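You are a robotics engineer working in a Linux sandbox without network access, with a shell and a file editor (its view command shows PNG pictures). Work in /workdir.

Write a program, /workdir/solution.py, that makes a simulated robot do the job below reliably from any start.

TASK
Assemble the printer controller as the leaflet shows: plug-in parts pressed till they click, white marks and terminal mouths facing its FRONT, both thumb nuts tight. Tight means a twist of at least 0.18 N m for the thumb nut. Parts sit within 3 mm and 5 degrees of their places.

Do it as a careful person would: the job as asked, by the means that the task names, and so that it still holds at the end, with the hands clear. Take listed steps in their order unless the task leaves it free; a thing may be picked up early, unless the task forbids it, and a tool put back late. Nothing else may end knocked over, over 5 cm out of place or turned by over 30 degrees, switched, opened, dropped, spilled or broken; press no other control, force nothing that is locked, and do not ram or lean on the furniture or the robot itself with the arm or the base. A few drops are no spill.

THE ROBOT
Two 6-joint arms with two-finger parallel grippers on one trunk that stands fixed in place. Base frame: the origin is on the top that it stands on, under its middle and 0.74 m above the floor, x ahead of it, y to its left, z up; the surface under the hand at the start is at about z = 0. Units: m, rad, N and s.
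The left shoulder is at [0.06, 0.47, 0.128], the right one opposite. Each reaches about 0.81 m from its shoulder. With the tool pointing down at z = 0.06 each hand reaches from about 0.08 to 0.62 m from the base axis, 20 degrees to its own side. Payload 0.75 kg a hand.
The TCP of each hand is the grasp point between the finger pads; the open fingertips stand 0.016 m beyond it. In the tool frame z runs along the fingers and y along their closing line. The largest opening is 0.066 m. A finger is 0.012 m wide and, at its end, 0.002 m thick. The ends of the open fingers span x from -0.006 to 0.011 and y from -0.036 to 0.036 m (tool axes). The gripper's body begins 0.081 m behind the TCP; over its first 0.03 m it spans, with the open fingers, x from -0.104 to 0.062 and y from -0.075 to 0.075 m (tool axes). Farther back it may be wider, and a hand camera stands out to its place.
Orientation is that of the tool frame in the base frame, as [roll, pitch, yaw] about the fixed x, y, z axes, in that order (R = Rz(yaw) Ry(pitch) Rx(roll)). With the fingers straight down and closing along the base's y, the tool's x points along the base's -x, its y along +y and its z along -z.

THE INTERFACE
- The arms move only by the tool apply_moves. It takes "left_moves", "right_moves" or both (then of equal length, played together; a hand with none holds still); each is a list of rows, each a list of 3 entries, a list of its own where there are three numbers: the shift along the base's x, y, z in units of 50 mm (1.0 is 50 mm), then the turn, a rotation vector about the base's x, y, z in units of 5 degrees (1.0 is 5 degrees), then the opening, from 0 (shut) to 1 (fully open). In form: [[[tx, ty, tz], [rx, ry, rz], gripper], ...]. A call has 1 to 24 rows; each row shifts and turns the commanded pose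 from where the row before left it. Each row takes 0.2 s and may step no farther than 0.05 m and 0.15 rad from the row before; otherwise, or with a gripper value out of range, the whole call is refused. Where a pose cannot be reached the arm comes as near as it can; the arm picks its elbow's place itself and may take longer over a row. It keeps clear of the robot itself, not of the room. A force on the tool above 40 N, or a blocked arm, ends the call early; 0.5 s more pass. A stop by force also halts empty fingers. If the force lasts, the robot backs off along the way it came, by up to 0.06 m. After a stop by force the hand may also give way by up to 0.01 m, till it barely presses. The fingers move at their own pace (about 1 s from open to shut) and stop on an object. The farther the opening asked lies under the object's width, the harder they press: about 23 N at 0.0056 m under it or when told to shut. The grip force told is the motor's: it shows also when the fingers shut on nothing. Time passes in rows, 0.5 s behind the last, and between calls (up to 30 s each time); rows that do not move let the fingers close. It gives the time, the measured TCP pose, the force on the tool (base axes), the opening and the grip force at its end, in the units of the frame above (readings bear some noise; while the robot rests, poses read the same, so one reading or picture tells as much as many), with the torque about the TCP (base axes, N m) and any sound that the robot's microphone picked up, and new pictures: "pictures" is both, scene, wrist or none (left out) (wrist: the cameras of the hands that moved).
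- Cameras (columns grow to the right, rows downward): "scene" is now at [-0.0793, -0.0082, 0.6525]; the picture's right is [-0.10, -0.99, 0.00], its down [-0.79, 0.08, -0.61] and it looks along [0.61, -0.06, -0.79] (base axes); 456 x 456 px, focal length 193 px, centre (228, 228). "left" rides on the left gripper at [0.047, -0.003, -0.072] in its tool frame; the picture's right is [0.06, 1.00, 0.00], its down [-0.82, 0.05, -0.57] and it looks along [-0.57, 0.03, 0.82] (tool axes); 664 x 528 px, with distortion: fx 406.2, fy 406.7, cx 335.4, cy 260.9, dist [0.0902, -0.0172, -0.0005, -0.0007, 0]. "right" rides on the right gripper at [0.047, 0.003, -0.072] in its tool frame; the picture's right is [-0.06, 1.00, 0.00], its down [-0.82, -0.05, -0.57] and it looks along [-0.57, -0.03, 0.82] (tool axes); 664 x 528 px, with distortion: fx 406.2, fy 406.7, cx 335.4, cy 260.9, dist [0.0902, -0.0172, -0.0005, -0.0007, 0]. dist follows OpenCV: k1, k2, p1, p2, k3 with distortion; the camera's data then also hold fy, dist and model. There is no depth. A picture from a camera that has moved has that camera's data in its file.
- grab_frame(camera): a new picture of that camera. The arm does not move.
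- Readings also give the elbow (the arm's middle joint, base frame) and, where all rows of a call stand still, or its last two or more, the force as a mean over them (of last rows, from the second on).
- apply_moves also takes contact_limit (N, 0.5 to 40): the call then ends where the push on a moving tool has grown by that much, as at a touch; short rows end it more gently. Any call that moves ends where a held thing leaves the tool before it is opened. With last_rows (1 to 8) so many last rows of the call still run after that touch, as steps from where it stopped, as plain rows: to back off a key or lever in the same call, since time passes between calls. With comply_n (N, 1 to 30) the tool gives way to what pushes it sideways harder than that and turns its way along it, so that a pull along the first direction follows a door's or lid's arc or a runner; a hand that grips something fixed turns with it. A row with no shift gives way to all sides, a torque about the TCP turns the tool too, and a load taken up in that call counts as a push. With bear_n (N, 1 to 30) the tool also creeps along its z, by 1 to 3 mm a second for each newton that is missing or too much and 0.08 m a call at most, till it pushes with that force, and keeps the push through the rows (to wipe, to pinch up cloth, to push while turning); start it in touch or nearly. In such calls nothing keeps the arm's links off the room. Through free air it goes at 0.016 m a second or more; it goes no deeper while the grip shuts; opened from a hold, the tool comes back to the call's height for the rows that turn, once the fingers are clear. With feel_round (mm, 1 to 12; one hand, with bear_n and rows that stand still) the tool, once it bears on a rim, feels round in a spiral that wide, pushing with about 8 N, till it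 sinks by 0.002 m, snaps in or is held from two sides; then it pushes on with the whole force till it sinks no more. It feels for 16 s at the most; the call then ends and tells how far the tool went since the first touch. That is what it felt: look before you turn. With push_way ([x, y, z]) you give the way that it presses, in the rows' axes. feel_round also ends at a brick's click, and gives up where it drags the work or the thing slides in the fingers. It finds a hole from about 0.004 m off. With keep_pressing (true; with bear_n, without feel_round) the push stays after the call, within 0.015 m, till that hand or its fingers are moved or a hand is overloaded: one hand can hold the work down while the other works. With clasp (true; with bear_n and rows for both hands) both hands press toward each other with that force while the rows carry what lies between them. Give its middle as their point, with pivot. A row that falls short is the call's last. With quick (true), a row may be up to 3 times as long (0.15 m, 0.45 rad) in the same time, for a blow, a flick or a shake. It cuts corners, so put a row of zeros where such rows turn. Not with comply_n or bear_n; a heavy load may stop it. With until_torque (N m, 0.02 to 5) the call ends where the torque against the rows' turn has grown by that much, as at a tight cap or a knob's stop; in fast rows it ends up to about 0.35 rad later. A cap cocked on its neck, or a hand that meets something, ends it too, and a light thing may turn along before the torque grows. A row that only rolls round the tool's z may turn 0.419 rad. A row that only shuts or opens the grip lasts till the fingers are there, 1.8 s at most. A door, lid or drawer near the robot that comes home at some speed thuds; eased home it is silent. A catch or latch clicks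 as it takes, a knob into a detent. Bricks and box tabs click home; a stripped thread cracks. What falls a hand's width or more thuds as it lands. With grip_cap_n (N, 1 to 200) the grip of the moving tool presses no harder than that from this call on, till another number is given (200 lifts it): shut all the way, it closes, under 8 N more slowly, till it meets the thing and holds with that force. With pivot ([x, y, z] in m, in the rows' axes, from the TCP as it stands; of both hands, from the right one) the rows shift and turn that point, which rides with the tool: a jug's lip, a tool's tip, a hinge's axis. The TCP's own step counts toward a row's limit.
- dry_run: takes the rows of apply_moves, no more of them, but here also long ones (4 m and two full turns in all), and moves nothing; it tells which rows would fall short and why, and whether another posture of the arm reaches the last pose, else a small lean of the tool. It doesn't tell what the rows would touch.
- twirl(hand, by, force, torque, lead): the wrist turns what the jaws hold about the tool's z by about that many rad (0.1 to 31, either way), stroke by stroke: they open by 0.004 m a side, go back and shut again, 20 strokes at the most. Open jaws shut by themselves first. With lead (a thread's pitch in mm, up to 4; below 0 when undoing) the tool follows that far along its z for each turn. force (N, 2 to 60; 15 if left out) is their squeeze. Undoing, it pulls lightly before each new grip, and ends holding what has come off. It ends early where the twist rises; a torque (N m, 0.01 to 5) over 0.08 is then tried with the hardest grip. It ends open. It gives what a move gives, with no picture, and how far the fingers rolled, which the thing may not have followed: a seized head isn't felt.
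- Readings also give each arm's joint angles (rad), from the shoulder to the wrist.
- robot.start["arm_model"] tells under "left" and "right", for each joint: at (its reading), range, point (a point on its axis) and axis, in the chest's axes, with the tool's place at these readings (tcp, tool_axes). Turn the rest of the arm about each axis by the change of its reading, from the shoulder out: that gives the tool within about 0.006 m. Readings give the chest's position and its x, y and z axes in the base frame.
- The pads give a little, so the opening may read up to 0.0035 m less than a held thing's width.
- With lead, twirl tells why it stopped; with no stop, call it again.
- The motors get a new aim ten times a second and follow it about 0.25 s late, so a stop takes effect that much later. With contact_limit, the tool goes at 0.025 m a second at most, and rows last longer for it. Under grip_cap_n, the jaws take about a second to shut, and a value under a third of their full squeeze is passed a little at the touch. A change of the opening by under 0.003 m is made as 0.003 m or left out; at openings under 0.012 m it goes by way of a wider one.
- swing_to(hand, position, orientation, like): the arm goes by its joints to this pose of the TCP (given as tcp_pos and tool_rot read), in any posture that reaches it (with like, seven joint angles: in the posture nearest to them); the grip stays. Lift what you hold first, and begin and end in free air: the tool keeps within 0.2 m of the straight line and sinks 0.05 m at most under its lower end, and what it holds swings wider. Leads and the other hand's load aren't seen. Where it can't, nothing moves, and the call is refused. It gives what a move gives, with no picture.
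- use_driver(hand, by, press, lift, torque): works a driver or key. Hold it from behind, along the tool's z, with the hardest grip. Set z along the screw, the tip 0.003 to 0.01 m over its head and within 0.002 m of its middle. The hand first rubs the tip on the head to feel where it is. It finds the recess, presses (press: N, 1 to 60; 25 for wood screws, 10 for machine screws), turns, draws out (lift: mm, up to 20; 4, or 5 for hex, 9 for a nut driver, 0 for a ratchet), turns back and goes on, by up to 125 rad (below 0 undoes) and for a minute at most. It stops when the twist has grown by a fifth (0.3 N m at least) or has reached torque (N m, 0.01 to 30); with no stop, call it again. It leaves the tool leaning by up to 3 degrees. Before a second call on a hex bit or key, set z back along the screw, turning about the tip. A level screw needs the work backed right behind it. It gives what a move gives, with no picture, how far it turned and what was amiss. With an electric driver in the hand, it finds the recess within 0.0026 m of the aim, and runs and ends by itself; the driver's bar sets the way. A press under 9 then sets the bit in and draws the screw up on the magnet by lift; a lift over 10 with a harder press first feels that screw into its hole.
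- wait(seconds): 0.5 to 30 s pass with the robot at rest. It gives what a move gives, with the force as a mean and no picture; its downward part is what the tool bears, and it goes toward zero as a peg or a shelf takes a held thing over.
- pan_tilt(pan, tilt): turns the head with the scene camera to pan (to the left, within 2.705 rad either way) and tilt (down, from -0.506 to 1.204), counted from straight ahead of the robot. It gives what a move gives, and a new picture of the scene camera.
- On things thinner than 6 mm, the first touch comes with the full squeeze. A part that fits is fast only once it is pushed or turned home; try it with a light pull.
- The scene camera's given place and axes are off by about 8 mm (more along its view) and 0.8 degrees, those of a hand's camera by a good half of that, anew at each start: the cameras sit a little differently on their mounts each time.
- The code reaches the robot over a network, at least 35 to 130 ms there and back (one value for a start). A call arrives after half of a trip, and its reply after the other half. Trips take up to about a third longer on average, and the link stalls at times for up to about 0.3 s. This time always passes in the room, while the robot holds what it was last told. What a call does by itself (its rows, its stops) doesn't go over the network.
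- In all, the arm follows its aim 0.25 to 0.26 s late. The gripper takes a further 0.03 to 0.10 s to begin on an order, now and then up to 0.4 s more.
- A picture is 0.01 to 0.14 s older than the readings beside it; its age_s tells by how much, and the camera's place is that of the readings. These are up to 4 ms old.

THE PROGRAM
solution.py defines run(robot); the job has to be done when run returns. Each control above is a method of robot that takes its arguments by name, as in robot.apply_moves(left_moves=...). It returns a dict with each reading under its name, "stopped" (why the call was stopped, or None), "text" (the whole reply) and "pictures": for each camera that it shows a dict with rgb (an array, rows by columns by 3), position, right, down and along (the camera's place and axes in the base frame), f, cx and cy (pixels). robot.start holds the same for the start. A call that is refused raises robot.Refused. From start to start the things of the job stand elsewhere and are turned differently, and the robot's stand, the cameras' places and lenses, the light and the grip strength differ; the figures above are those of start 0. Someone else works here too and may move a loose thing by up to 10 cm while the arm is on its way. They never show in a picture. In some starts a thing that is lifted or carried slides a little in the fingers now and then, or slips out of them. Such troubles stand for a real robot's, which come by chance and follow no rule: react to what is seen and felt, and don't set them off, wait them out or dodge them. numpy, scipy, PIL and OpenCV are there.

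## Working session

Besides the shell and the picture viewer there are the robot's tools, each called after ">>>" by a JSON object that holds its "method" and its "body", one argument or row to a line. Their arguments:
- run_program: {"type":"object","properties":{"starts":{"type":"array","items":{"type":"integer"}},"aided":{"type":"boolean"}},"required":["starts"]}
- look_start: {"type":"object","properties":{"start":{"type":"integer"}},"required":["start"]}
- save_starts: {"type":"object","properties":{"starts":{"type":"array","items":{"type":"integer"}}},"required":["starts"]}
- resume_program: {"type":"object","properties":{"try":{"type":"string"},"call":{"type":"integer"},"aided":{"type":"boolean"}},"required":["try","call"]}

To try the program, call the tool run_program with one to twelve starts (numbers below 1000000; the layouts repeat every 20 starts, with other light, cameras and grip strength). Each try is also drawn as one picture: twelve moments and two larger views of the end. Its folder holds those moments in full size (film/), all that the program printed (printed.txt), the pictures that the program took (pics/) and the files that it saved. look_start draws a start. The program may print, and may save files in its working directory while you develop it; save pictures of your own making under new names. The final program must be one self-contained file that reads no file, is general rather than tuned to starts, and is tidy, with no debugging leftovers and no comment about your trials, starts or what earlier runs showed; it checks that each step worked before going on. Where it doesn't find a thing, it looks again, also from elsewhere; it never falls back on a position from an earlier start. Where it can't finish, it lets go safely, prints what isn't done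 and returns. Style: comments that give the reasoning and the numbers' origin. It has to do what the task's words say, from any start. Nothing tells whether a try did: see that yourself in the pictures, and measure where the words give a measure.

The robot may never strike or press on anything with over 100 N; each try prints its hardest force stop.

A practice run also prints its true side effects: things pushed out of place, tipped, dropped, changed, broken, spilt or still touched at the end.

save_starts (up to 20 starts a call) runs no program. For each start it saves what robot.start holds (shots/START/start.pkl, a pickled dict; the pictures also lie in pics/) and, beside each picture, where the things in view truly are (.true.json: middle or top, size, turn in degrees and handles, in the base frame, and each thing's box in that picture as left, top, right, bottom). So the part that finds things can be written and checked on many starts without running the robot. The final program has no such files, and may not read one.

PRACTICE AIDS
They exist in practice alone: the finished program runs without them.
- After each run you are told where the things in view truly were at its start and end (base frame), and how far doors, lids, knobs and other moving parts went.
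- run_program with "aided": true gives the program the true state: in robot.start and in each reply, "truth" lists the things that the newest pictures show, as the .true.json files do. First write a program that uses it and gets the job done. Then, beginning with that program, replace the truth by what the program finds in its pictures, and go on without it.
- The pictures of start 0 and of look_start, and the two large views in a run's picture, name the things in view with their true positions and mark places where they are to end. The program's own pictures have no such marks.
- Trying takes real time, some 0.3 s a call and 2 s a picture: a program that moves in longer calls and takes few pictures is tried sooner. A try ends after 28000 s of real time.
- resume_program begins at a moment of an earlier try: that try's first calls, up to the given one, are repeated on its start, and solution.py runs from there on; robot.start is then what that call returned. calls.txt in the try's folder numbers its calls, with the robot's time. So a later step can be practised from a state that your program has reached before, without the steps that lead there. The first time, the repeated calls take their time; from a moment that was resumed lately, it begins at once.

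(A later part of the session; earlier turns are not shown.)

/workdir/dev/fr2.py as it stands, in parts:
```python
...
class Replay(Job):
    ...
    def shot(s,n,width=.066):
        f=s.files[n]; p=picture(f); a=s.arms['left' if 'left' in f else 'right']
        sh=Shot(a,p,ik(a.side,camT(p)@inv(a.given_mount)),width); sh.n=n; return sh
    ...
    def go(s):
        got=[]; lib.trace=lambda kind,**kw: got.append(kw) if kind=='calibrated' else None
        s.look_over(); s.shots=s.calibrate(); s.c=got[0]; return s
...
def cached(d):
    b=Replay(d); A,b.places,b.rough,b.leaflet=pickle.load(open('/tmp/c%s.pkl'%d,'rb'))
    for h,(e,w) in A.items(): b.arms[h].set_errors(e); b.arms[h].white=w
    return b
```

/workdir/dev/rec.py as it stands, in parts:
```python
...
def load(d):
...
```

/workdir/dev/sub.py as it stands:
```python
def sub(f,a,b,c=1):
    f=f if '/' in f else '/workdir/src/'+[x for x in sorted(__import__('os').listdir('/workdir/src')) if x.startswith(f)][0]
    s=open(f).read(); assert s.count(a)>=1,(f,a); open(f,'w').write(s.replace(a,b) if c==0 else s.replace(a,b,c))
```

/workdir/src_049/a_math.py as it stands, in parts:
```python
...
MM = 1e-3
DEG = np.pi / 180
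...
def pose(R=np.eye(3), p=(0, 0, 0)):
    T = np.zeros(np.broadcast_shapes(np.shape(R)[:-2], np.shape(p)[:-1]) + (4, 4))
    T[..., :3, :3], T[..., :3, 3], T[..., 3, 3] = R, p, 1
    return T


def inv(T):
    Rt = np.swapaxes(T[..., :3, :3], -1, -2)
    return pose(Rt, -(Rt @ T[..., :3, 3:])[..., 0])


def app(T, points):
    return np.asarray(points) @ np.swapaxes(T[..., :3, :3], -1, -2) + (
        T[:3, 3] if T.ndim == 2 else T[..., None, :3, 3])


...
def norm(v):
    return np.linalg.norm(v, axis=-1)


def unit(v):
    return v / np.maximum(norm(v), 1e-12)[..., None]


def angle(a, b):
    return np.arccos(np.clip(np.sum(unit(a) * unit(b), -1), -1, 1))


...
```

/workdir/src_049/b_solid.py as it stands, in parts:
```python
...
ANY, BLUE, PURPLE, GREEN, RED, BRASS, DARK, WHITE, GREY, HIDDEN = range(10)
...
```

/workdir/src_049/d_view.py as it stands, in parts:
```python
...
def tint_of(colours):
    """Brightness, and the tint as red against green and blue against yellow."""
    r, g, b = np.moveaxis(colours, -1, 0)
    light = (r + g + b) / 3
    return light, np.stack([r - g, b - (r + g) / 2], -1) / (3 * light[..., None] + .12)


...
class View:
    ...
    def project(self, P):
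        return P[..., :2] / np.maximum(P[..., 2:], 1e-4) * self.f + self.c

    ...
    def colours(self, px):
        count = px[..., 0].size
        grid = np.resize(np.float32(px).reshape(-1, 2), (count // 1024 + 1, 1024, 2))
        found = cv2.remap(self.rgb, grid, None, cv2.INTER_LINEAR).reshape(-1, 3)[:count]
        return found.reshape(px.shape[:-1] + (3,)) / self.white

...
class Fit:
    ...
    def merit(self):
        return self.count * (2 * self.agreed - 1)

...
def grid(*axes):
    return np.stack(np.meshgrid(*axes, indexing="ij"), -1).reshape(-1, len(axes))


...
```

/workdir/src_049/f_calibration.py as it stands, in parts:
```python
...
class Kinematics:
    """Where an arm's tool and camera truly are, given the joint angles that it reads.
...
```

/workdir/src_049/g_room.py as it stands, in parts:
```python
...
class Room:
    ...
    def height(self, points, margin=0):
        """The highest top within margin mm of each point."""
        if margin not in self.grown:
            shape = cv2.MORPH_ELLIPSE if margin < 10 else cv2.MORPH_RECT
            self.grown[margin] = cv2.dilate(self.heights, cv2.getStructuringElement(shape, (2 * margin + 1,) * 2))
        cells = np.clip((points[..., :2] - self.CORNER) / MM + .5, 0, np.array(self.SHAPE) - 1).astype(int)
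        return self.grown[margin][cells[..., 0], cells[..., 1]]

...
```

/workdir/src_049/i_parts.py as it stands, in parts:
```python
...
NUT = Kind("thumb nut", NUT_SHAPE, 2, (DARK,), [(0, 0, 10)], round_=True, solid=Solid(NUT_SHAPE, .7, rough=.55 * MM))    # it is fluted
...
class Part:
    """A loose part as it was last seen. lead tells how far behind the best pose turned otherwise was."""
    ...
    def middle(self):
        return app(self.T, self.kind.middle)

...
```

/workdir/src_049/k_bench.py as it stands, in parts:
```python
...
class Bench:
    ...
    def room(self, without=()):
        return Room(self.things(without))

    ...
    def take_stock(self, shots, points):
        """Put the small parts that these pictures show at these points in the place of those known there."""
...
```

```bash
cd /workdir/dev; grep -n "def " ../src/k_bench.py; sed -n '/def evidence/,$p' ../src/k_bench.py | grep -v "#dev"
```

```text
9:    def __init__(self, robot):
21:    def strict(self):
25:    def things(self, without=()):
31:    def room(self, without=()):
34:    def park(self, arm):
38:    def make_way_for(self, arm):
41:    def look_over(self):
56:    def varied_shots(self, arm, targets, count):
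69:    def bare_points(self):
74:    def calibrate(self):
120:    def evidence(self, shots):
125:    def take_stock(self, shots, points):
136:    def survey(self, lower, upper, distance=.23, shots=()):
164:    def look_round(self, point):
168:    def close_shots(self, point, count=3, distance=.14, unlike=(), unlisted=()):
194:    def inspect(self, point, kind):
208:    def searches(self, kind):
221:    def solid_of(self, name):
226:    def find_again(self, name):
247:    def spots(self):
    def evidence(self, shots):
        """What these pictures show beyond the known things. The studs come last: they stand out of the plates."""
        things = [(KIT[1:] if pieces is KIT else pieces, T) for pieces, T in self.things()]
        return [Evidence(shot, things + [(CHASSIS[-2:], self.places["chassis"])]) for shot in shots]

    def take_stock(self, shots, points):
        """Put the small parts that these pictures show at these points in the place of those known there."""
        tree = cKDTree(points[:, :2])
        known = [part for part in self.parts if tree.query(part.middle[:2])[0] <= 3 * MM]
        self.parts = [part for part in self.parts if part not in known]
        self.hints = [hint for hint in self.hints if tree.query(hint[1][:2])[0] > 3 * MM]
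        found, hints = find_parts(self.evidence(shots), self.room(self.parts), points, known)
        self.parts += [part for part in found if all(norm(part.middle - old.middle) > .009 for old in self.parts)]
        self.hints += hints

    def survey(self, lower, upper, distance=.23, shots=()):
        """Look at every point of this stretch of table from two sides, and find the parts there."""
        arm = self.left if lower[1] + upper[1] > .08 else self.right
        self.make_way_for(arm)
        self.glances += 1
        room, rng, shots = self.room(), np.random.default_rng(self.glances), list(shots)
        points = grid(*(np.arange(a, b, .02) for a, b in zip(lower, upper)), [0])
        points = points[room.height(points) < HIGHEST_FLOOR]
        points[:, 2] = room.height(points) + .008
        arm.set_opening(arm.OPEN)
        q, cameras = arm.viewpoints(room, rng.choice(points, 1500), distance, 32, self.glances)
        cameras = np.vstack([np.reshape([shot.T for shot in shots], (-1, 4, 4)), cameras])
        P, eyes = np.float32(app(inv(cameras), points)), cameras[:, :3, 3]
        sees = (shots or [arm.look()])[0].shows(P) & (norm(P) < distance + .07) & room.in_sight(eyes, points)
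        ways, first, count = unit(eyes[:, None] - points), np.zeros_like(points), np.zeros(len(points))
        chosen = []
        for k in range(len(shots) + min(25, len(q))):
            news = sees & (count < 2) & (np.sum(ways * first, -1) < np.cos(15 * DEG))
            if k >= len(shots):
                k = news.sum(1).argmax()
                if news[k].sum() < 3:
                    break
                chosen.append(q[k - len(shots)])
            first[news[k]] = ways[k, news[k]]
            count += news[k]
        shots += arm.look_from(room, chosen, 32)
        self.take_stock(shots, grid(*(np.arange(a, b, .003) for a, b in zip(lower, upper)), [0]))

    def look_round(self, point):
        """Survey as far as someone may have moved a part, or as it may have bounced."""
        self.survey(point[:2] - .12, point[:2] + .12, .19)

    def close_shots(self, point, count=3, distance=.14, unlike=(), unlisted=()):
        """Pictures of this point from near by, from sides well apart from each other and from earlier shots."""
        self.glances += 1
        room, options = Room(unlisted, self.room()), []
        top = np.append(point[:2], max(point[2], room.height(point)))
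        for arm in self.arms.values():
            if not len(arm.load):
                q, cameras = arm.viewpoints(room, np.tile(point, (1500, 1)), distance + np.arange(1500) % 3 * .02, 16, self.glances)
                free = room.in_sight(cameras[:, :3, 3], top[None])[:, 0]
                options.append((min(free.sum(), 300) * (1 if arm.parked else 2.5), arm, q[free], cameras[free, :3, 3] - point))
        _, arm, q, ways = max(options, key=lambda option: option[0])
        if len(q) < 10:
            if distance > .33:
                raise Trouble("a place cannot be looked at")
            return self.close_shots(point, count, distance + .03, unlike, unlisted)
        self.make_way_for(arm)
        arm.withdraw(room)
        arm.opening, shots = arm.OPEN, list(unlike)
        for _ in range(count):
            apart = np.min([np.full(len(q), 40 * DEG)] + [angle(ways, shot.T[:3, 3] - point) for shot in shots], 0)
            # From straight above, neither a part's height nor its lean would show; 40 mm farther off costs as much as 7 degrees.
            k = (apart - .15 * arm.effort(q) - abs(angle(ways, Z) - 30 * DEG) - 3 * norm(ways)).argmax()
            arm.travel(room, q[k])
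            shots.append(arm.look())
        return shots

    def inspect(self, point, kind):
        """The part of this kind at the point, or None; its neighbours are noted too."""
        points, shots, part = grid(*[np.arange(-.04, .04, .003)] * 2, [0]), [], None
        for _ in range(2):
            shots = self.close_shots(point, unlike=shots)
            self.take_stock(shots, points[norm(points) < .04] + point * [1, 1, 0])
            near = [part for part in self.parts if part.kind is kind and norm(part.middle - point) < .03]
            if part and not near:       # the more pictures, the more the arm's remaining errors spoil their agreement
                self.parts.append(part)
            part = min(near, key=lambda part: norm(part.middle - point), default=part)
            if part is None or part.lead > .1 and part.agreed > .55:
                break
        return part

    def searches(self, kind):
        """The looks to take for a kind of part, ever farther afield; after each survey its likeliest new hints."""
        (x, y), tried = self.places["chassis"][:2, 3], [np.ones(3)]
        for stretch in (None, self.USUAL, ((x - .1, y - .13), (x + .1, y + .13), .17), ((-.06, .1), (.62, .5)),
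                        ((.15, -.7), (.7, -.4)), ((-.06, -.46), (.3, .1), .18), ((.28, -.46), (.62, .1), .18)):
            if stretch:
                yield functools.partial(self.survey, *stretch)
            hints = sorted((hint for hint in self.hints if hint[0] in kind.colours), key=lambda hint: -hint[2].agreed)
            for k, (_, point, part) in enumerate(hints[:6]):
                if norm(np.array(tried) - point).min() > .02 and (part.agreed > .4 or stretch and k < 2):
                    tried.append(point)
                    yield functools.partial(self.inspect, point, kind)

    def solid_of(self, name):
        if name != "chassis":
            return LANDMARKS[name]
        return Solid(CHASSIS + [piece for kind, T in self.mounted for piece in moved(kind.pieces, T)], 2)

    def find_again(self, name):
        """Find a large thing within 0.13 m and a quarter turn of how it was last seen."""
        solid, point = self.solid_of(name), self.places[name][:3, 3]
        last = flat(*point, yaw_of(self.places[name]))
        for distance, turn in ((.26, 45), (.32, 90)):
            steps = grid(*[np.arange(-.13, .131, .004)] * 2, np.arange(-turn, turn + 1, 3) * DEG)
            moves, shots = pose(about(Z, steps[:, 2]), steps * [1, 1, 0]), self.close_shots(point, 2, distance)
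            # Most of their edges run along x, so they also fit fairly well when shifted that way.
            fits = [Fit(solid, shots, self.places[name] @ pose(p=x * X), (12, 8, 5, 3, 2), (.01, .05)) for x in (0, -.012, .012)]
            if max(fit.agreed for fit in fits) < .6:
                for shot in shots:
                    M = inv(shot.T) @ last
                    fits += [Fit(solid, shots, shot.T @ change @ M, (16, 12, 8, 5, 3, 2), (.02, .2))
                             for change in best_changes(shot, [(solid, last)], M @ moves @ inv(M), 4)]
            fit = max(fits, key=lambda fit: fit.merit * (fit.count > 150))
            if fit.agreed > .48 * self.strict and fit.count > 150:
                self.places[name] = flat(*fit.T[:2, 3], KIT_TOP, yaw_of(fit.T)) if name == "chassis" else fit.T
                return fit.T
        raise Trouble(f"the {name} is not in sight")

    def spots(self):
        """Free, level places to set a part down at: one that both arms reach, and one for each alone."""
        room = Room([(part.kind.pieces, part.T) for _, _, part in self.hints], self.room())
        points = grid(np.arange(.12, .5, .01), np.arange(-.35, .351, .01), [0])
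        points[:, 2] = room.height(points)
        ring = grid(*[np.arange(-.02, .021, .01)] * 2, [0])
        level = (room.height(points[:, None] + ring).min(1) > points[:, 2] - MM) & (points[:, 2] < KIT_TOP + MM)
        points = points[level & (room.height(points, 32) < points[:, 2] + MM)]
        crowded = .05 * (room.height(points, 50) > points[:, 2] + .012)
        return [points[(norm(points[:, :2] - near) + crowded).argmin()] for near in ((.24, 0), (.3, -.2), (.3, .2))]
```

>>> {"method": "save_starts", "body": {
  "starts": [500]
}}

```text
shots/500: start.pkl, pics/000_scene.true.json, pics/000_right.true.json, pics/000_left.true.json
```

```bash
cd /workdir/dev; sed -n 330,380p ../src/i_parts.py; sed -n '/def choose/,/def grip/p' ../src/m_job.py | grep -v "#dev"; sed -n '/def set_down/,/^    def [a-z]*(self, seat/p' ../src/m_job.py | grep -v "#dev" | head -50; sed -n '/^def likeness/,/^class/p' ../src/d_view.py; cat > w5.py <<'EOF'
from fr2 import *
t=time.time(); d='049_start500'; b=Replay(d).go()
pickle.dump(({h:(a.errors,a.white) for h,a in b.arms.items()},b.places,b.rough,b.leaflet),open('/tmp/c%s.pkl'%d,'wb'))
print(time.time()-t,[ (h,(a.errors/Kinematics.SPREAD).round(1)) for h,a in b.arms.items()],np.median(b.c['misses']))
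EOF
python w5.py
```

```text
        for part in expected:
            if part.kind in kinds and len(points):
                k = norm(points - part.middle).argmin()
                strength[k] = max(strength[k], 1.5 * least)
        while strength.max(initial=0) > least and failed < 7:
            point = points[strength.argmax()]
            near = norm((points - point)[:, :2]) < .012
            point = np.average(points[near], 0, strength[near] ** 4)
            strength[near], chosen = 0, best_evidence(evidence, point)
            options = [search(kind, chosen, point, floor_under(room, point)) for kind in kinds if chosen]
            part = max(options, key=lambda part: part.merit, default=Part(kinds[0], pose(p=point)))
            if not part.convincing or any(norm(part.middle - other.middle) < .009 for other in found):
                failed += 1
                hints.append((colour, point, part))
                trace("rejected", point=point, part=part and (part.kind.name, part.worth, part.agreed))  #dev
                continue
            found.append(part)
            for e in evidence:
                e.explain(part.kind.pieces, part.T)
            near = (norm(points - part.middle) < .05) & (strength > 0)
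            strength[near] = sites(evidence, points[near], materials)
    return found, hints
    def choose(self, kind):
        """A loose part of this kind, freshly seen from near by; best the one last handled."""
        if kind in LARGE:
            return Part(kind, self.find_again(LARGE[kind]))
        searches = self.searches(kind)
        for _ in range(60):
            known = [part for part in self.parts if part.kind is kind]
            if known:
                part = max(known, key=lambda part: part.agreed + part.worth / 2 - part.tilt / 4 + self.urgency(part))
                part = self.inspect(part.middle, kind)
                if part:
                    return part
            elif look := next(searches, None):
                try:
                    look()
                except Trouble as trouble:
                    print(f"a look is left out: {trouble}")
            else:
                break
        # It has to be somewhere. On something of its own colour little but its edges speaks for it, in a blur little but its colour.
        likely = [part for _, _, part in self.hints if part.kind is kind and part.worth > .02
                  and part.agreed + min(part.worth, .4) / 3 > .55 * self.strict]
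        if not likely:
            self.offered = self.used
            raise Trouble(f"no {kind.name} is to be found")
        return max(likely, key=lambda part: part.agreed + self.urgency(part) / 4)

    def on_board(self, part):
        return (abs(app(inv(self.places["chassis"]), part.middle)[:2]) < [.1, .066]).all()

    def urgency(self, part):
        """A part that lies on the board goes first, then one that was just put down; one that gave trouble goes last."""
        return 4 * self.on_board(part) + sum(worth for point, worth in self.handled if norm(point - part.middle) < .02)

    def see_held(self):
        """Look how the part sits in the fingers; returns the picture without the part's pixels."""
        move = self.move
        arm, shot = move.arm, move.arm.look()
        if arm.width < move.width - 4 * MM:
            raise Trouble(f"the {move.kind.name} has slipped")
        if move.compare(shot) < self.strict:
            raise Trouble(f"it is unclear how the {move.kind.name} sits in the fingers")
        shot.hide(move.kind.pieces, inv(arm.mount) @ move.held)
        arm.load = app(move.held, move.kind.skin)
        return shot

    # ---- taking and putting

    def backed_off(self, move, tool, by):
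        """The tool pose drawn back along the fingers till their ends are this far short of the part."""
        points = app(move.held, move.kind.skin)
        return tool @ pose(p=(points[norm(points[:, :2]) < .025, 2].min() - TIP[2] - by) * Z)

    def grip(self, part, move):
    def set_down(self, end, watching=True):
        move = self.move
        arm = move.arm
        arm.travel(self.room(), arm.joints_for(shifted(end, .025 * Z) @ inv(move.held)))
        if watching:
            self.see_held()
            # Where a slide has brought the fingers too near the floor, the part may drop a little.
            ends = shifted(end, np.arange(4)[:, None] * MM * Z)
            k = self.best_end(ends, np.arange(4))
            if k is None:
                raise Trouble(f"the {move.kind.name} has turned in the fingers")
            end = ends[k]
        tool = end @ inv(move.held)
        arm.slide_to(shifted(tool, .006 * Z), .005)
        arm.settle(shifted(tool, .005 * Z), side=2 * MM, up=2 * MM)
        arm.slide_to(shifted(tool, -MM * Z), .002)
        arm.settle(shifted(tool, -.5 * MM * Z), side=2 * MM, tries=3)
        self.let_go(move, GAPS[0])
        self.leave(move.kind, end)
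        self.handled.append((app(end, move.kind.middle), 2))
        arm.withdraw(self.room())

    def leave(self, kind, T):
        """Note that a part now lies loose about here."""
        self.focus = kind, app(T, kind.middle)
        if kind in LARGE:
            self.places[LARGE[kind]], self.absent = T, None
        else:
            self.parts.append(Part(kind, T))

    # ---- seating

    def line_up(self, seat):
        """Bring the part just over its seat, looking at both on the way down; returns the part's pose when seated."""
        move, place = self.move, self.place_of(seat)
        arm, turn = move.arm, None
        # The first look is from above the studs' ends, in case the chassis has been moved.
        for height in (max(.056 - seat.on_board[2, 3], seat.entry + .012), seat.entry + .004, seat.entry + .004):
            held, k = move.held, self.best_end(shifted(place, CATCH * Z) @ move.kind.turns)
            if k is None:
                raise Trouble(f"the {move.kind.name} cannot be seated as it is held")
            first, turn, move.end = turn is None, move.kind.turns[k], place @ move.kind.turns[k]
            tools = shifted(move.end, np.linspace(height, seat.entry + .004, 8)[:, None] * Z) @ inv(held)
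            tool = tools[arm.usable(arm.joints_for(tools), -.1).argmax()]
            if norm(tool[:3, 3] - arm.tool[:3, 3]) > .005 or first:
                arm.travel(self.room(), arm.joints_for(tool))
            if not first:
                arm.settle(tool, held[:3, 3], up=1.5 * MM)
            seen = self.sight_seat(seat, [self.see_held()])
            shift, place = norm(seen[:3, 3] - place[:3, 3]), seen
def likeness(colours):
    """How well each colour fits each material, from 0 to 1, along a new last axis.

    Colours are in units of the kit board's own colour, which takes out the
    camera's cast and gain. Shading then changes only the brightness, and glare
    or blur only the saturation, so the coloured materials go by their hue.
    """
    light, shade = tint_of(colours)
    u, v = np.moveaxis(shade, -1, 0)
    strength, hue = np.hypot(u, v), np.arctan2(v, u) / DEG

    def tint(middle, half, least):
        off = abs((hue - middle + 180) % 360 - 180)
        return ramp(strength, .5 * least, 1.4 * least) * ramp(off, half + 7, half - 7)

    plain = ramp(strength, .2, .1)
    nothing = np.zeros_like(light)
    return np.stack([nothing, tint(108, 24, .14), tint(54, 28, .11), tint(205, 38, .1), tint(-33, 18, .26),
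                     tint(-64, 14, .22), plain * ramp(light, .75, .35),
                     ramp(strength, .12, .06) * ramp(light, .9, 1.3), ramp(strength, .1, .04), nothing], -1)


class View:
23.57870364189148 [('left', array([-0.2,  0.2,  0.2,  0.6,  0.8,  1.4, -0.5, -0.9,  1.7, -0.4, -0.2, -0.4, -0. , -0.2,  0.2,  0.3, -0.4, -0.1])), ('right', array([-0. , -0. ,  0. ,  0.3, -0.6, -1.5, -0.3,  0.3,  1. , -0.6,  0.4,  0. ,  0. ,  0.2,  0.5, -0.4,  0.3, -0. ]))] 1.845515439709674
```

```bash
cd /workdir/dev; cat > w5.py <<'EOF'
from fr2 import *
b=cached('049_start500'); b.racks=dict(b.places)
for ns in ([1490,1492,1494],):
    shots=[b.shot(n) for n in ns]
    # triangulate
    A=np.zeros((3,3)); c=np.zeros(3)
    for s,uv in zip(shots,[(198/.6,98/.6),(205/.6,96/.6),(208/.6,92/.6)]):
        w=unit(s.T[:3,:3]@np.r_[(np.array(uv)-s.c)/s.f,1]); M=np.eye(3)-np.outer(w,w); A+=M; c+=M@s.T[:3,3]
    p=np.linalg.solve(A,c); print(p.round(3), b.room().height(p), [s.white.round(2) for s in shots])
    for s in shots:
        uv=s.project(app(inv(s.T),p[None]+np.array([[.007,0,.005],[-.007,0,.005],[0,.007,.005]]))); col=s.colours(uv); print(col.round(2).tolist(), tint_of(col/s.white)[0].round(2), norm(tint_of(col/s.white)[1]).round(2))
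    points=grid(*[np.arange(-.04,.04,.003)]*2,[0])
    b.parts=[Part(NUT,pose(p=p*[1,1,0]))]; b.hints=[]
    b.take_stock(shots,points[norm(points)<.04]+p*[1,1,0])
    print([(q.kind.name,q.worth,q.agreed) for q in b.parts],[(h[0],h[1].round(3),h[2].kind.name,round(h[2].worth,2),round(h[2].agreed,2),h[2].middle.round(3),round(h[2].tilt/DEG)) for h in b.hints])
EOF
python w5.py; sed -n '/^class Shot/,/def cover/p' ../src/*.py | head -70; grep -n "white" ../src/*.py | cut -c1-200
```

```text
[ 0.12 -0.06  0.01] 0.0 [array([191. , 199. , 200.5], dtype=float32), array([191. , 199. , 200.5], dtype=float32), array([191. , 199. , 200.5], dtype=float32)]
[[0.30000001192092896, 0.2800000011920929, 0.27000001072883606], [0.4000000059604645, 0.36000001430511475, 0.3499999940395355], [0.38999998569488525, 0.3700000047683716, 0.3499999940395355]] [0. 0. 0.] [0. 0. 0.]
[[0.5400000214576721, 0.5, 0.47999998927116394], [0.6800000071525574, 0.6299999952316284, 0.6100000143051147], [0.7699999809265137, 0.6899999976158142, 0.5600000023841858]] [0. 0. 0.] [0.   0.   0.01]
[[0.7699999809265137, 0.7099999785423279, 0.6899999976158142], [0.6899999976158142, 0.6299999952316284, 0.6100000143051147], [0.75, 0.6899999976158142, 0.6700000166893005]] [0. 0. 0.] [0. 0. 0.]
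[] [(6, array([ 0.12, -0.06,  0.01]), 'thumb nut', np.float64(0.0), np.float64(0.29), array([ 0.12, -0.06,  0.01]), 90), (6, array([ 0.11, -0.06,  0.01]), 'thumb nut', np.float64(0.0), np.float64(0.34), array([ 0.12, -0.06,  0.01]), 90), (6, array([ 0.12, -0.05,  0.02]), 'thumb nut', np.float64(0.0), np.float64(0.29), array([ 0.12, -0.06,  0.01]), 90), (6, array([ 0.11, -0.05,  0.01]), 'thumb nut', np.float64(0.0), np.float64(0.29), array([ 0.12, -0.06,  0.01]), 90), (6, array([ 0.12, -0.08,  0.01]), 'thumb nut', np.float64(0.0), np.float64(0.31), array([ 0.12, -0.06,  0.01]), 90), (7, array([ 0.12, -0.06,  0.01]), 'pillar', np.float64(0.06), np.float64(0.11), array([ 0.12, -0.05,  0.01]), 90), (7, array([ 0.13, -0.09,  0.01]), 'pillar', np.float64(0.0), np.float64(0.01), array([ 0.15, -0.07,  0.02]), 0), (7, array([ 0.09, -0.04,  0.01]), 'pillar', np.float64(0.12), np.float64(0.0), array([ 0.09, -0.02,  0.01]), 90), (7, array([ 0.12, -0.05,  0.01]), 'pillar', np.float64(0.07), np.float64(0.1), array([ 0.11, -0.06,  0.01]), 89), (7, array([ 0.15, -0.07,  0.01]), 'pillar', np.float64(0.01), np.float64(0.01), array([ 0.16, -0.07,  0.02]), 41), (7, array([ 0.12, -0.07,  0.02]), 'pillar', np.float64(0.06), np.float64(0.09), array([ 0.12, -0.05,  0.01]), 66), (7, array([ 0.14, -0.07,  0.01]), 'pillar', np.float64(0.07), np.float64(0.1), array([ 0.12, -0.06,  0.02]), 40)]
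class Shot(View):
    """A hand camera's picture, with the joint angles and the opening it was taken at."""

    def __init__(self, arm, picture, q, width):
        super().__init__(picture, None)
        self.arm, self.q, self.width = arm, q, width
        self.refresh()

    def refresh(self):
        """Take over what is now known of the arm."""
        self.T, self.white, self.free = self.arm.camera_at(self.q), self.arm.white, self.lit
        self.hide(fingers(self.width / MM), inv(self.arm.mount), 6)
        return self


class Sighting:
    """A fitted thing as the camera saw it, and how far that can be trusted in each way."""

    def __init__(self, name, shot, fit):
        self.name, self.arm, self.q = name, shot.arm, shot.q
        self.M, self.pivot = inv(shot.T) @ fit.T, app(inv(shot.T), fit.pivot)
        R = np.kron(np.eye(2), shot.T[:3, :3])
        # However sharp the picture, the error model itself is good to 0.3 mm and 0.1 degrees only.
        doubt = np.linalg.inv(R.T @ fit.firmness @ R + np.eye(6)) + np.diag(np.repeat([.3 * MM, .1 * DEG], 3) ** 2)
        self.scale = np.linalg.cholesky(np.linalg.inv(doubt)).T


def adjust(arms, places, rough, sightings):
    """The arms' errors and the places of the things on the table that explain all sightings best."""
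    names = list(places)
    # The head camera's rough places share a large error and have small ones of their own.
    spread = np.r_[np.tile(Kinematics.SPREAD, len(arms)), .03, .03, .03, np.tile([.004, .004, .03], len(names))]
    groups = [[s for s in sightings if s.arm is arm] for arm in arms]
    groups = [[np.array([getattr(s, key) for s in group]) for key in ("q", "M", "pivot", "scale", "name")]
              for group in groups]

    def misses(values):
        errors, moves = np.split(values * spread, [18 * len(arms)])
        shared, *own_moves = [flat(x, y, 0, yaw) for x, y, yaw in moves.reshape(-1, 3)]
        for name, move in zip(names, own_moves):
            places[name] = shared @ rough[name] @ move
        out = [values]
        for arm, own, (q, M, pivot, scale, seen) in zip(arms, errors.reshape(-1, 18), groups):
            arm.set_errors(own)
            if len(q):
                tools = arm.tool_at(q)
                things = np.array([places.get(name, tool) for name, tool in zip(seen, tools)])
                D = inv(tools @ arm.mount) @ things @ inv(M)
                gap = np.c_[np.einsum("nij,nj->ni", D[:, :3, :3], pivot) + D[:, :3, 3] - pivot, rotvec(D[:, :3, :3])]
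                miss = np.einsum("nij,nj->ni", scale, gap)
                size = np.sum(miss ** 2, 1, keepdims=True) / 30 + 1e-9      # a false match counts little
                out.append((miss * np.sqrt(np.log1p(size) / size)).ravel())
        return np.concatenate(out)

    guess = np.r_[np.concatenate([arm.errors for arm in arms]), np.zeros(3 + 3 * len(names))] / spread
    return misses(least_squares(misses, guess, method="lm", ftol=1e-4).x)[len(guess):].reshape(-1, 6)


def sight_fingers(shots):
    """The open fingers show where the camera sits on its mount.

    They stay put and are dark, so the brightest of several pictures outlines them best. Since
    that also lights them up, what counts as dark is taken from their own colour.
    """
    view = copy.copy(shots[0])
    view.rgb, view.free = np.max([shot.rgb for shot in shots], 0), view.lit
    solid, steps = Solid(fingers(view.width / MM), .3), np.arange(-18, 19) * MM
    tool, fits = view.T @ inv(view.arm.mount), []
    own = np.percentile(view.rgb[view.cover(solid.pieces[::4], inv(view.arm.mount), 0) & view.lit > 0], 30, 0)
    for darkness in (.3, .38, .46):
../src/d_view.py:42:    def __init__(self, picture, T, white=(160, 160, 160)):
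../src/d_view.py:43:        self.T, self.white = T, np.float32(white)
../src/d_view.py:80:        return found.reshape(px.shape[:-1] + (3,)) / self.white
../src/d_view.py:103:        tones = np.sqrt(self.rgb / self.white + .02)
../src/d_view.py:225:    fits = likeness(cv2.GaussianBlur(view.rgb, (0, 0), 1.5)[::2, ::2] / view.white) * view.free[::2, ::2, None]
../src/e_overview.py:53:    view.white = view.white * bare_colour(colours[out < 0])
../src/f_calibration.py:16:        self.side, self.given_mount, self.white = side, given_mount, np.float32([160] * 3)
../src/f_calibration.py:44:        self.T, self.white, self.free = self.arm.camera_at(self.q), self.arm.white, self.lit
../src/f_calibration.py:104:        view.white = np.float32(own / darkness)
../src/i_parts.py:130:        fits = likeness(small / shot.white)
../src/i_parts.py:133:        fits[..., GREY] = ramp(norm(tint_of(small / shot.white)[1]), .17, .11)
../src/i_parts.py:145:        light, tint = tint_of(cv2.medianBlur(small, 3) / self.shot.white)
../src/i_parts.py:146:        warmth = np.float32(tint @ [16, -22])       # 0 for the kit board, 1 for white, 5 for the table
../src/k_bench.py:86:            arm.white = arm.white * bare_colour(np.vstack([s.colours(s.project(P[s.shows(P)])) for s, P in seen]))
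../src/k_bench.py:110:        trace("calibrated", arms={a.side: (a.given_mount, a.errors, a.white) for a in arms}, places=dict(self.places), leaflet=self.leaflet, misses=misses, votes=votes, names=[(s
```

```bash
cd /workdir/dev; cat lib.py; grep -n "#dev" ../src/k_bench.py | cut -c1-330; nproc; grep -ln "take_stock" *.py; sed -n '/^class Fit/,/^def /p' ../src/d_view.py; sed -n '/def match/,/^class Fit/p' ../src/d_view.py
```

```text
import os; os.environ['OMP_NUM_THREADS']=os.environ['OPENBLAS_NUM_THREADS']='1'
import glob, pickle, time, sys
for _f in sorted(glob.glob('/workdir/src/*.py')): exec(compile(open(_f).read(),_f,'exec'))
from rec import load, pic, trace, traces
np.set_printoptions(precision=2,suppress=True,linewidth=200)
def save(n,im): cv2.imwrite('/workdir/pics/'+n+'.png',np.ascontiguousarray(im[:,:,::-1]))
def tile(ims,n):
    h=max(i.shape[0] for i in ims); w=max(i.shape[1] for i in ims)
    ims=[np.pad(i,((0,h-i.shape[0]),(0,w-i.shape[1]),(0,0))) for i in ims]; ims+=[np.zeros_like(ims[0])]*(-len(ims)%n)
    return np.vstack([np.hstack(ims[k:k+n]) for k in range(0,len(ims),n)])
def readT(r,h): return pose(Rotation.from_euler('xyz',r[h+'_tool_rot']).as_matrix(),r[h+'_tcp_pos'])
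def camT(p):
    u,_,v=np.linalg.svd(np.array([p['right'],p['down'],p['along']]).T); return pose(u@v,p['position'])
def draw(v,items=(),k=1,gamma=.75,im=None,at=None,half=60):
    "items: (solid,T world); at: crop round this world point"
    o=np.zeros(2); src=v.rgb
    if at is not None:
        o=np.clip(np.round(v.pixels(at)),0,v.size)-half; src=np.pad(src,((half,half),(half,half),(0,0)))[int(o[1])+half:int(o[1])+3*half,int(o[0])+half:int(o[0])+3*half]
    im=cv2.resize((255*(src/255.)**gamma).astype(np.uint8),None,fx=k,fy=k,interpolation=cv2.INTER_CUBIC)
    for S,T in items:
        M=inv(v.T)@T; i,n,m=S.edges(v,M)
        for u in (v.project(app(M,S.points[i]))-o+.5)*k-.5: cv2.circle(im,(int(round(u[0])),int(round(u[1]))),0,(255,255,0),-1)
    return im
def fitcad(make,P,free,sets,reaches=(4,3,3,2,2),step=1.,leeway=(.002,.05),prior=1.):
    "sets: [views,T,args]; poses free, shape shared"
    P=dict(P); nf=len(free)
    for reach in reaches:
        H=np.eye(nf)/prior**2; g=np.zeros(nf); ag=[]; cache={}
        for st in sets:
            A=[];Bm=[];W=[];E=[]; vs,T,args=st[:3]; lw=st[3] if len(st)>3 else leeway
            f=Fit.__new__(Fit); f.T=T; f.pivot=None; pairs=[]
            for v,a in zip(vs,args or [()]*len(vs)):
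                if a not in cache:
                    S=Solid(make(P,*a),step); d=[]
                    for k in free:
                        e=(Solid(make({**P,k:P[k]+.01},*a),1e3).ends-S.ends)/.01; d.append(e[S.edge,0]*(1-S.share[:,None])+e[S.edge,1]*S.share[:,None])
                    cache[a]=S,np.array(d).reshape(nf,-1,3)
                S,d=cache[a]
                if f.pivot is None: f.pivot=app(T,S.middle)
                M=inv(v.T)@T; i,n,m=S.edges(v,M)
                if len(i)<8: continue
                px=v.project(app(M,S.points[i])); off,sure=seek_edges(v,px,n,m,reach); e,J,_=f.misses(v,S.points[i],n,px+off[:,None]*n,sure)
                A.append(J); Bm.append(np.einsum('ni,kni->nk',J[:,:3]@T[:3,:3],d[:,i])); W.append(sure/(1+(e/max(.7,.4*reach))**2)**2/4); E.append(e)
            if not A: continue
            A,Bm,W,E=map(np.concatenate,(A,Bm,W,E)); Ai=np.linalg.inv(A.T@(A*W[:,None])+np.diag(np.repeat(lw,6//len(lw))**-2.)); C=A.T@(Bm*W[:,None]); b=A.T@(W*E)
            H+=Bm.T@(Bm*W[:,None])-C.T@Ai@C; g+=Bm.T@(W*E)-C.T@Ai@b; ag.append((st,Ai,C,b,f.pivot,np.mean((abs(E)<1)&(W>.02))))
        dx=np.linalg.solve(H,g)
        for k,a in zip(free,dx): P[k]+=a
        for st,Ai,C,b,pv,_ in ag: st[1]=nudge(st[1],Ai@(b-C@dx),pv)
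    sd=np.sqrt(np.diag(np.linalg.inv(H)))
    print(', '.join('%s=%.2f(%.2f)'%(k,P[k],s) for k,s in zip(free,sd))); print('agreed',np.round([a[-1] for a in ag],2)[:30])
    return P
def calibrated(s):
    L=load(f'009_start{s}'); c,places=pickle.load(open(f'/workdir/dev/cal{s}.pkl','rb')); arms={}
    for h,(m,e,w) in c.items(): a=arms[h]=Kinematics(h,m); a.set_errors(e); a.white=w
    return L,arms,places,lambda r,h: Shot(arms[h],pic(r,h),ik(h,readT(r,h)),r[h+'_grip_width'])
GOOD=(2,6,8,10,13,16,18,19)
def truth_parts(L,places):
    "true small parts, shifted into the calibrated frame"
    tr={}
    for r in L:
        for t in r.get('truth',[]):
            if max(t['size'])<.04: tr[(t['name'],*np.round(t['centre'],3))]=t
    b=[u for r in L for u in r.get('truth',[]) if u['name']=='main board'][0]; G=places['board']@inv(flat(*b['centre'][:2],.021,b['yaw']*DEG))
    return [dict(t,c=app(G,np.array(t['centre'])),a=t['yaw']*DEG+yaw_of(G)) for t in tr.values()]
class Run:
    "a run with its calibration; R.shot(n) is the picture of call n"
    def __init__(s,run):
        s.L,s.tr=load(run),traces(run); c=[t for t in s.tr if t['kind'] in('ckpt','calibrated')][0]; s.places,s.leaflet=c['places'],c['leaflet']; s.arms={}
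        for h,v in c['arms'].items(): a=s.arms[h]=Kinematics(h,v[0]); a.set_errors(v[1]); a.white=v[2]
        s.pics=[r['n'] for r in s.L if r['n'] and any(h in r['pictures'] for h in s.arms)]
    def shot(s,n):
        r=s.L[n]; h=[h for h in s.arms if h in r['pictures']][0]; return Shot(s.arms[h],pic(r,h),read_joints(r,h),r[h+'_grip_width'])
    def last(s,n,k=1): return [s.shot(m) for m in [m for m in s.pics if m<=n][-k:]]
    def of(s,kind): return [t for t in s.tr if t['kind']==kind]
KIND={k.name:k for k in KINDS+[MAIN_BOARD,FAN_BRIDGE]}
102:            trace("round", shares=shares)  #dev
108:        misses = norm(adjust(arms, self.places, rough, sightings))  #dev
110:        trace("calibrated", arms={a.side: (a.given_mount, a.errors, a.white) for a in arms}, places=dict(self.places), leaflet=self.leaflet, misses=misses, votes=votes, names=[(s.arm.side, s.name) for s in sightings], nq=[len({id(s.q) for s in sightings if s.arm is arm}) for arm in arms])  #dev
134:        trace("stock", parts=[(p.kind.name, p.T, p.worth, p.agreed, p.lead) for p in found], shots=len(shots))  #dev
241:            trace("found", name=name, T=fit.T, T0=self.places[name], agreed=fit.agreed, count=fit.count)  #dev
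2
e1.py
final_039.py
final_043.py
final_049.py
sol034.py
t9.py
u3.py
u5.py
v1.py
w5.py
y7.py
class Fit:
    """The pose at which a solid's edges lie on those of one or more pictures.

    leeway tells how far (m, rad) it may well be from the first guess, or from the
    expected pose; it holds the pose in the ways that the pictures leave open. T is the result, agreed
    the share of edge points found within a pixel and count their number, and
    firmness the information on a nudge about pivot.
    """

    def __init__(self, solid, views, T, reaches=(6, 4, 3, 2), leeway=(.01, .3), pivot=None, expected=None):
        self.T, self.agreed, self.count = T, 0., 0
        self.pivot = app(T, solid.middle) if pivot is None else pivot
        self.firmness = np.zeros((6, 6))
        hold = np.repeat(leeway, 6 // len(leeway)) ** -2.
        for reach in reaches:
            found = [self.match(solid, view, reach) for view in views]
            found = [f for f in found if f is not None]
            if not found:
                return
            for scale in (.5, .33, .25):
                misses, J, sure = (np.concatenate(a) for a in zip(*(self.misses(*f[:-1]) for f in found)))
                # Neighbouring points share their errors: each counts like a miss of 2 pixels.
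                weight = sure / (1 + (misses / max(.7, scale * reach)) ** 2) ** 2 / 4
                self.firmness = J.T @ (J * weight[:, None])
                pull = J.T @ (weight * misses) - hold * gap_between(self.T, T if expected is None else expected, self.pivot)
                self.T = nudge(self.T, np.linalg.solve(self.firmness + np.diag(hold), pull), self.pivot)
            # A crease within one material may well be too faint to see; it counts only where it shows.
            due = (sure > .2) | np.concatenate([f[-1] for f in found])
            self.count = due.sum()
            close = abs(misses) < np.maximum(1, solid.rough * norm(J[:, :3]))
            self.agreed = np.sum(close & (sure > .2)) / max(self.count, 1)

    @property
    def merit(self):
        return self.count * (2 * self.agreed - 1)

    def match(self, solid, view, reach):
        M = inv(view.T) @ self.T
        i, normal, material = solid.edges(view, M)
        if len(i) < 8:
            return None
        px = view.project(app(M, solid.points[i]))
        off, sure = seek_edges(view, px, normal, material, reach)
        return view, solid.points[i], normal, px + off[:, None] * normal, sure, material[0] != material[1]

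    def misses(self, view, points, normal, target, sure):
        world = app(self.T, points)
        P = app(inv(view.T), world)
        slope = normal * view.f / P[:, 2:]
        slope = np.c_[slope, -np.sum(slope * P[:, :2], 1) / P[:, 2]] @ view.T[:3, :3].T
        return (np.sum((target - view.project(P)) * normal, 1),
                np.c_[slope, np.cross(world - self.pivot, slope)], sure)


def grid(*axes):
    def match(self, solid, view, reach):
        M = inv(view.T) @ self.T
        i, normal, material = solid.edges(view, M)
        if len(i) < 8:
            return None
        px = view.project(app(M, solid.points[i]))
        off, sure = seek_edges(view, px, normal, material, reach)
        return view, solid.points[i], normal, px + off[:, None] * normal, sure, material[0] != material[1]

    def misses(self, view, points, normal, target, sure):
        world = app(self.T, points)
        P = app(inv(view.T), world)
        slope = normal * view.f / P[:, 2:]
        slope = np.c_[slope, -np.sum(slope * P[:, :2], 1) / P[:, 2]] @ view.T[:3, :3].T
        return (np.sum((target - view.project(P)) * normal, 1),
                np.c_[slope, np.cross(world - self.pivot, slope)], sure)


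def grid(*axes):
    return np.stack(np.meshgrid(*axes, indexing="ij"), -1).reshape(-1, len(axes))


def best_changes(view, things, changes, count=1):
    """Of many changes to the camera frame, those under which the things' colours fall into place.

    things are pairs of a solid and its pose. The test is a coarse one, made a
    few pixels to either side of each edge, to bring Fit within its reach.
    """
    points, normals, materials = [], [], []
    for solid, T in things:
        M = inv(view.T) @ T
        i, normal, material = solid.edges(view, M)
        keep = material[0] != material[1]
        points.append(app(M, solid.points[i[keep]]))
        normals.append(normal[keep])
        materials.append(material.T[keep])
    points, normals, materials = np.vstack(points), np.vstack(normals), np.vstack(materials)
    if len(points) < 20:
        return []
    few = np.linspace(0, len(points) - 1, min(len(points), 250)).astype(int)
    points, normals, (a, b) = points[few], normals[few], materials[few].T
    fits = likeness(cv2.GaussianBlur(view.rgb, (0, 0), 1.5)[::2, ::2] / view.white) * view.free[::2, ::2, None]
    scores = []
    for some in np.array_split(changes, len(changes) // 1000 + 1):
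        px, score = view.project(app(some, points)), 0
        for side in (-1, 1):
            u, v = np.moveaxis(np.clip(px + 3 * side * normals, 0, view.size - 1).astype(int) // 2, -1, 0)
            score = score + side * (fits[v, u, b] - fits[v, u, a]).mean(1)
        scores.append(score)
    scores, best = np.concatenate(scores), []
    probe = view.project(app(changes, points[::50]))
    for _ in range(count):
        k = scores.argmax()
        best.append(changes[k])
        scores[norm(probe - probe[k]).max(1) < 15] = -9
    return best
```

```bash
cd /workdir/dev; sed -n '/^def seek_edges/,/^class Fit/p' ../src/d_view.py; cat > e.py <<'EOF'
from sub import sub
sub('i_parts','''        return np.mean([e.merit(kind, R, middles) for e in evidence], 0) - 15 * wrong
''','''        votes = np.array([e.merit(kind, R, middles) for e in evidence])
        if kind is NUT:     # where its face mirrors a lamp it is pale grey, so a picture says little against it
            votes = np.maximum(votes, GLARE * votes)
        return votes.mean(0) - 15 * wrong
''')
sub('i_parts','HIGHEST_FLOOR = .066 ','GLARE = .1\nHIGHEST_FLOOR = .066 ')
EOF
python e.py; cat > w5.py <<'EOF'
from fr2 import *
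b=cached('049_start500'); b.racks=dict(b.places); p=np.array([.12,-.06,.01])
def near(n):
    j=json.load(open(b.files[n][:-3]+'json')); w=p-j['position']; return norm(w)<.2 and angle(w,np.array(j['along']))<.3
ns=[n for n in b.pics if n>1480 and near(n)]; print(ns)
groups=[[1490,1492,1494]]; ns=[n for n in ns if n>1500]
while len(ns)>2:
    if ns[2]-ns[0]<8: groups.append(ns[:3]); ns=ns[3:]
    else: ns=ns[1:]
for ns in groups:
  shots=[b.shot(n) for n in ns]
  for lib.GLARE in (1,.2,.05):
    points=grid(*[np.arange(-.04,.04,.003)]*2,[0])
    b.parts=[Part(NUT,pose(p=p*[1,1,0]))]; b.hints=[]
    b.take_stock(shots,points[norm(points)<.025]+p*[1,1,0])
    print(ns,lib.GLARE,[(q.kind.name,'%.2f %.2f %.2f'%(q.worth,q.agreed,q.lead),(q.middle/MM).round().tolist(),round(q.tilt/DEG)) for q in b.parts],['%.2f %.2f t%d'%(h[2].worth,h[2].agreed,h[2].tilt/DEG) for h in b.hints if h[0]==DARK])
EOF
time python w5.py
```

```text
def seek_edges(view, px, normal, material, reach):
    """How far along its normal each expected edge lies in the picture, and how sure that is.

    Of the steps in colour within reach, the one is taken whose two sides look
    most like the materials that belong there. Otherwise the close edges of a
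    socket's wall or of a fin would all settle on the same strong step.
    """
    steps = np.arange(-reach - 2, reach + 3)
    line = px[:, None] + steps[None, :, None] * normal[:, None]
    colours, rows = view.colours(line), np.arange(len(px))
    fits = likeness(colours)
    first, second = fits[rows, :, material[0]], fits[rows, :, material[1]]
    lead = first - second
    gate = .15 + (lead[:, :-4] + lead[:, 1:-3] - lead[:, 3:-1] - lead[:, 4:]) / 2
    crease = (material[0] == material[1]) & (material[0] != ANY) & (material[0] < DARK)
    gate[crease] = .4 * np.minimum(first[crease, :-4], first[crease, 4:])
    slope = norm(colours[:, 2:] - colours[:, :-2]) / 2
    left, middle, right = slope[:, :-2], slope[:, 1:-1], slope[:, 2:]
    merit = (middle >= left) * (middle > right) * view.is_free(line[:, 2:-2]) * np.sqrt(middle) * gate
    best = (merit * np.exp(-(steps[2:-2] / reach) ** 2)).argmax(1)
    left, middle, right, merit = (a[rows, best] for a in (left, middle, right, merit))
    fine = np.clip(.5 * (left - right) / np.minimum(left - 2 * middle + right, -1e-6), -.5, .5)
    return best - reach + fine, ramp(middle, .015, .06) * ramp(merit, 0, .1)


def nudge(T, step, pivot):
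    """T shifted by step[:3] and turned by step[3:] about the pivot."""
    R = rot(step[3:])
    return pose(R, pivot - R @ pivot + step[:3]) @ T


def gap_between(T, T0, pivot):
    """The step that nudges T0 into T."""
    D = T @ inv(T0)
    return np.concatenate([(D[..., :3, :3] @ pivot[..., None])[..., 0] + D[..., :3, 3] - pivot,
                           rotvec(D[..., :3, :3])], -1)


class Fit:
[1481, 1490, 1492, 1494, 1828, 1830, 1833, 1835, 2114, 2117, 2119, 2286, 2289, 2291, 2293, 2336, 2345, 2348]
[1490, 1492, 1494] 1 [] ['0.00 0.34 t89', '0.00 0.30 t89', '0.00 0.33 t89', '0.00 0.34 t89']
[1490, 1492, 1494] 0.2 [('thumb nut', '0.14 0.68 0.46', [119.0, -60.0, 7.0], 5)] []
[1490, 1492, 1494] 0.05 [('thumb nut', '0.21 0.69 0.44', [119.0, -61.0, 7.0], 0)] []
[1828, 1830, 1833] 1 [] ['0.00 0.43 t18', '0.02 0.75 t0', '0.04 0.42 t151', '0.00 0.75 t0']
[1828, 1830, 1833] 0.2 [('thumb nut', '0.26 0.74 1.00', [119.0, -60.0, 8.0], 0)] []
[1828, 1830, 1833] 0.05 [('thumb nut', '0.33 0.76 1.00', [119.0, -60.0, 8.0], 0)] []
[2114, 2117, 2119] 1 [] ['0.00 0.24 t90']
[2114, 2117, 2119] 0.2 [] ['0.00 0.74 t0']
[2114, 2117, 2119] 0.05 [] ['0.03 0.42 t145']
[2286, 2289, 2291] 1 [] ['0.05 0.76 t0', '0.05 0.40 t154', '0.05 0.77 t0', '0.05 0.76 t0', '0.05 0.39 t37']
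[2286, 2289, 2291] 0.2 [('thumb nut', '0.23 0.76 0.95', [119.0, -60.0, 8.0], 0)] []
[2286, 2289, 2291] 0.05 [('thumb nut', '0.23 0.77 0.89', [119.0, -60.0, 8.0], 1)] []
real	0m14.382s
user	0m14.030s
sys	0m0.405s
```

```bash
cd /workdir/dev; cat y7.py; echo ----; cat v1.py; sed -n 1,34p ../src/k_bench.py; cat rec.py | tail -30
```

```text
from fr2 import *
b=cached('043_start312'); a=b.right; c=SHOULDER['right']*[1,1,0]; print((a.errors[:6]/DEG).round(1))
pts=grid(*[np.arange(-.02,.02,.003)]*2,[0])+[.151,-.384,0]; b.take_stock([b.shot(n) for n in (783,786,788)],pts); part=b.parts[0]; print(part.middle/MM,part.T)
pickle.dump(part.T,open('/tmp/t312.pkl','wb'))
G=grasps_of(TERMINAL); room=b.room([part]); cost=option_costs([a],room,TERMINAL,part.T[None],GAPS).min((0,1,2)); ok=np.flatnonzero(np.isfinite(cost)); rows=[]
for g in ok:
    T=part.T@G.tools[g]; R=fk('right',a.against_sag(a.joints_for(T))); p=app(R,hand_skin(G.widths[g]))-c; r=norm(p[:,:2])+9*(p[:,2]>.09); k=r.argmin(); p2=app(T,hand_skin(G.widths[g])[k])-c
    rows.append((r[k]/MM,p[k,2]/MM,norm(p2[:2])/MM,p2[2]/MM,angle(T[:3,2],-Z)/DEG,G.widths[g]/MM,G.areas[g],10*(cost[g]+G.costs[g])))
rows=np.array(rows); print(len(rows)); print(rows[np.argsort(-rows[:,0])][:60:3].round().astype(int).tolist()); print(rows[np.argsort(rows[:,-1])][:5].round().astype(int).tolist())
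----
"v1.py run call x y kind: offline inspect"
from t6 import *
import lib
rej=[]
lib.trace=lambda kind,**kw: rej.append(kw) if kind=='rejected' else None
run,n,x,y=sys.argv[1],int(sys.argv[2]),float(sys.argv[3]),float(sys.argv[4]); cnt=int(sys.argv[5]) if len(sys.argv)>5 else 3
R=Run(run); ck=[t for t in R.of('ckpt') if t['n']<=n][-1]; ALL=KINDS+[MAIN_BOARD,FAN_BRIDGE]
b=B(as_arms(R),dict(ck['places']),[],R.leaflet); b.mounted=[(ALL[k],T) for k,T in ck['mounted']]
shots=R.last(n,cnt); pts=grid(*[np.arange(-.04,.04,.003)]*2,[0]); b.take_stock(shots,pts[norm(pts)<.04]+[x,y,0])
print(run,n,[(p.kind.name,(p.middle/MM).round().tolist(),int(p.tilt/DEG),round(p.worth,2),round(p.agreed,2),round(p.lead,2)) for p in b.parts],'rej',[(t['part'] and (t['part'][0][:4],round(t['part'][1],2),round(t['part'][2],2))) for t in rej])
save('v_%s_%d'%(run,n),tile([draw(s,[(p.kind.solid,p.T) for p in b.parts],3,at=np.array([x,y,.01]),half=70) for s in shots],3))


# ------------------------------------------------------------------ bench

class Bench:
    """What is known of the table: the arms' errors, the large things and the small parts."""
    USUAL = (-.06, -.46), (.58, .2)     # the small parts' half of the kit board and the table round it

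    def __init__(self, robot):
        self.robot = robot
        self.arms = {side: Arm(robot, side) for side in SHOULDER}
        self.left, self.right = self.arms.values()
        self.places, self.leaflet = {}, None
        self.parts, self.hints = [], []     # hints are spots of a part's colour that no part fitted
        self.mounted = []                   # pairs of a kind and its pose on the chassis
        self.absent = None                  # the large thing that is in a hand
        self.glances = 0                    # seeds the choice of viewpoints, so that each look differs
        self.setbacks = 0                   # in the step now under way

    @property
    def strict(self):
        """A factor on the agreement asked of a fit. It eases with each setback, since blurred pictures never fit well."""
        return max(1 - .06 * self.setbacks, .7)

    def things(self, without=()):
        things = [(ROBOT, np.eye(4)), (LEAFLET, self.leaflet)]
        things += [(LANDMARKS[name].pieces, T) for name, T in self.places.items() if name not in (*without, self.absent)]
        things += [(kind.pieces, self.places["chassis"] @ T) for kind, T in self.mounted]
        return things + [(part.kind.pieces, part.T) for part in self.parts if part not in without]

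    def room(self, without=()):
        return Room(self.things(without))

    def park(self, arm):
            s._put(name,kw,r)
            s.clock=r.get('clock',s.clock)
            if s.cap and r.get('clock',0)>s.cap[0]: raise s.cap[1]()
            return r
        return f
def load(d):
    d=d if os.path.isdir(d) else '/workdir/runs/'+d; out=[]
    with open(d+'/rec.pkl','rb') as f:
        while True:
            try: name,kw,r,tag,t,cpu=pickle.load(f)
            except Exception: break
            if not isinstance(r,dict): r={'refused':r,'pictures':{}}
            r.update(call=name,kw=kw,tag=tag,real=t,cpu=cpu,n=len(out),dir=d); out.append(r)
    for cam in ('scene','left','right'):
        for r,f in zip([r for r in out if cam in r['pictures']],sorted(glob.glob(d+'/pics/*_%s.png'%cam),key=lambda f:int(os.path.basename(f).split('_')[0]))): r['pictures'][cam]['file']=f
    return out
def pic(r,cam):
    p=dict(r['pictures'][cam]); p['rgb']=np.ascontiguousarray(cv2.imread(p['file'])[:,:,::-1]); return p
_t=None; live=[]
def trace(kind,**kw):
    global _t
    if not live: return
    if _t is None: _t=open('trace.pkl','wb')
    pickle.dump(dict(kw,kind=kind,n=live[0].n),_t); _t.flush()
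def traces(d):
    d=d if os.path.isdir(d) else '/workdir/runs/'+d; out=[]
    with open(d+'/trace.pkl','rb') as f:
        while True:
            try: out.append(pickle.load(f))
            except Exception: return out
```

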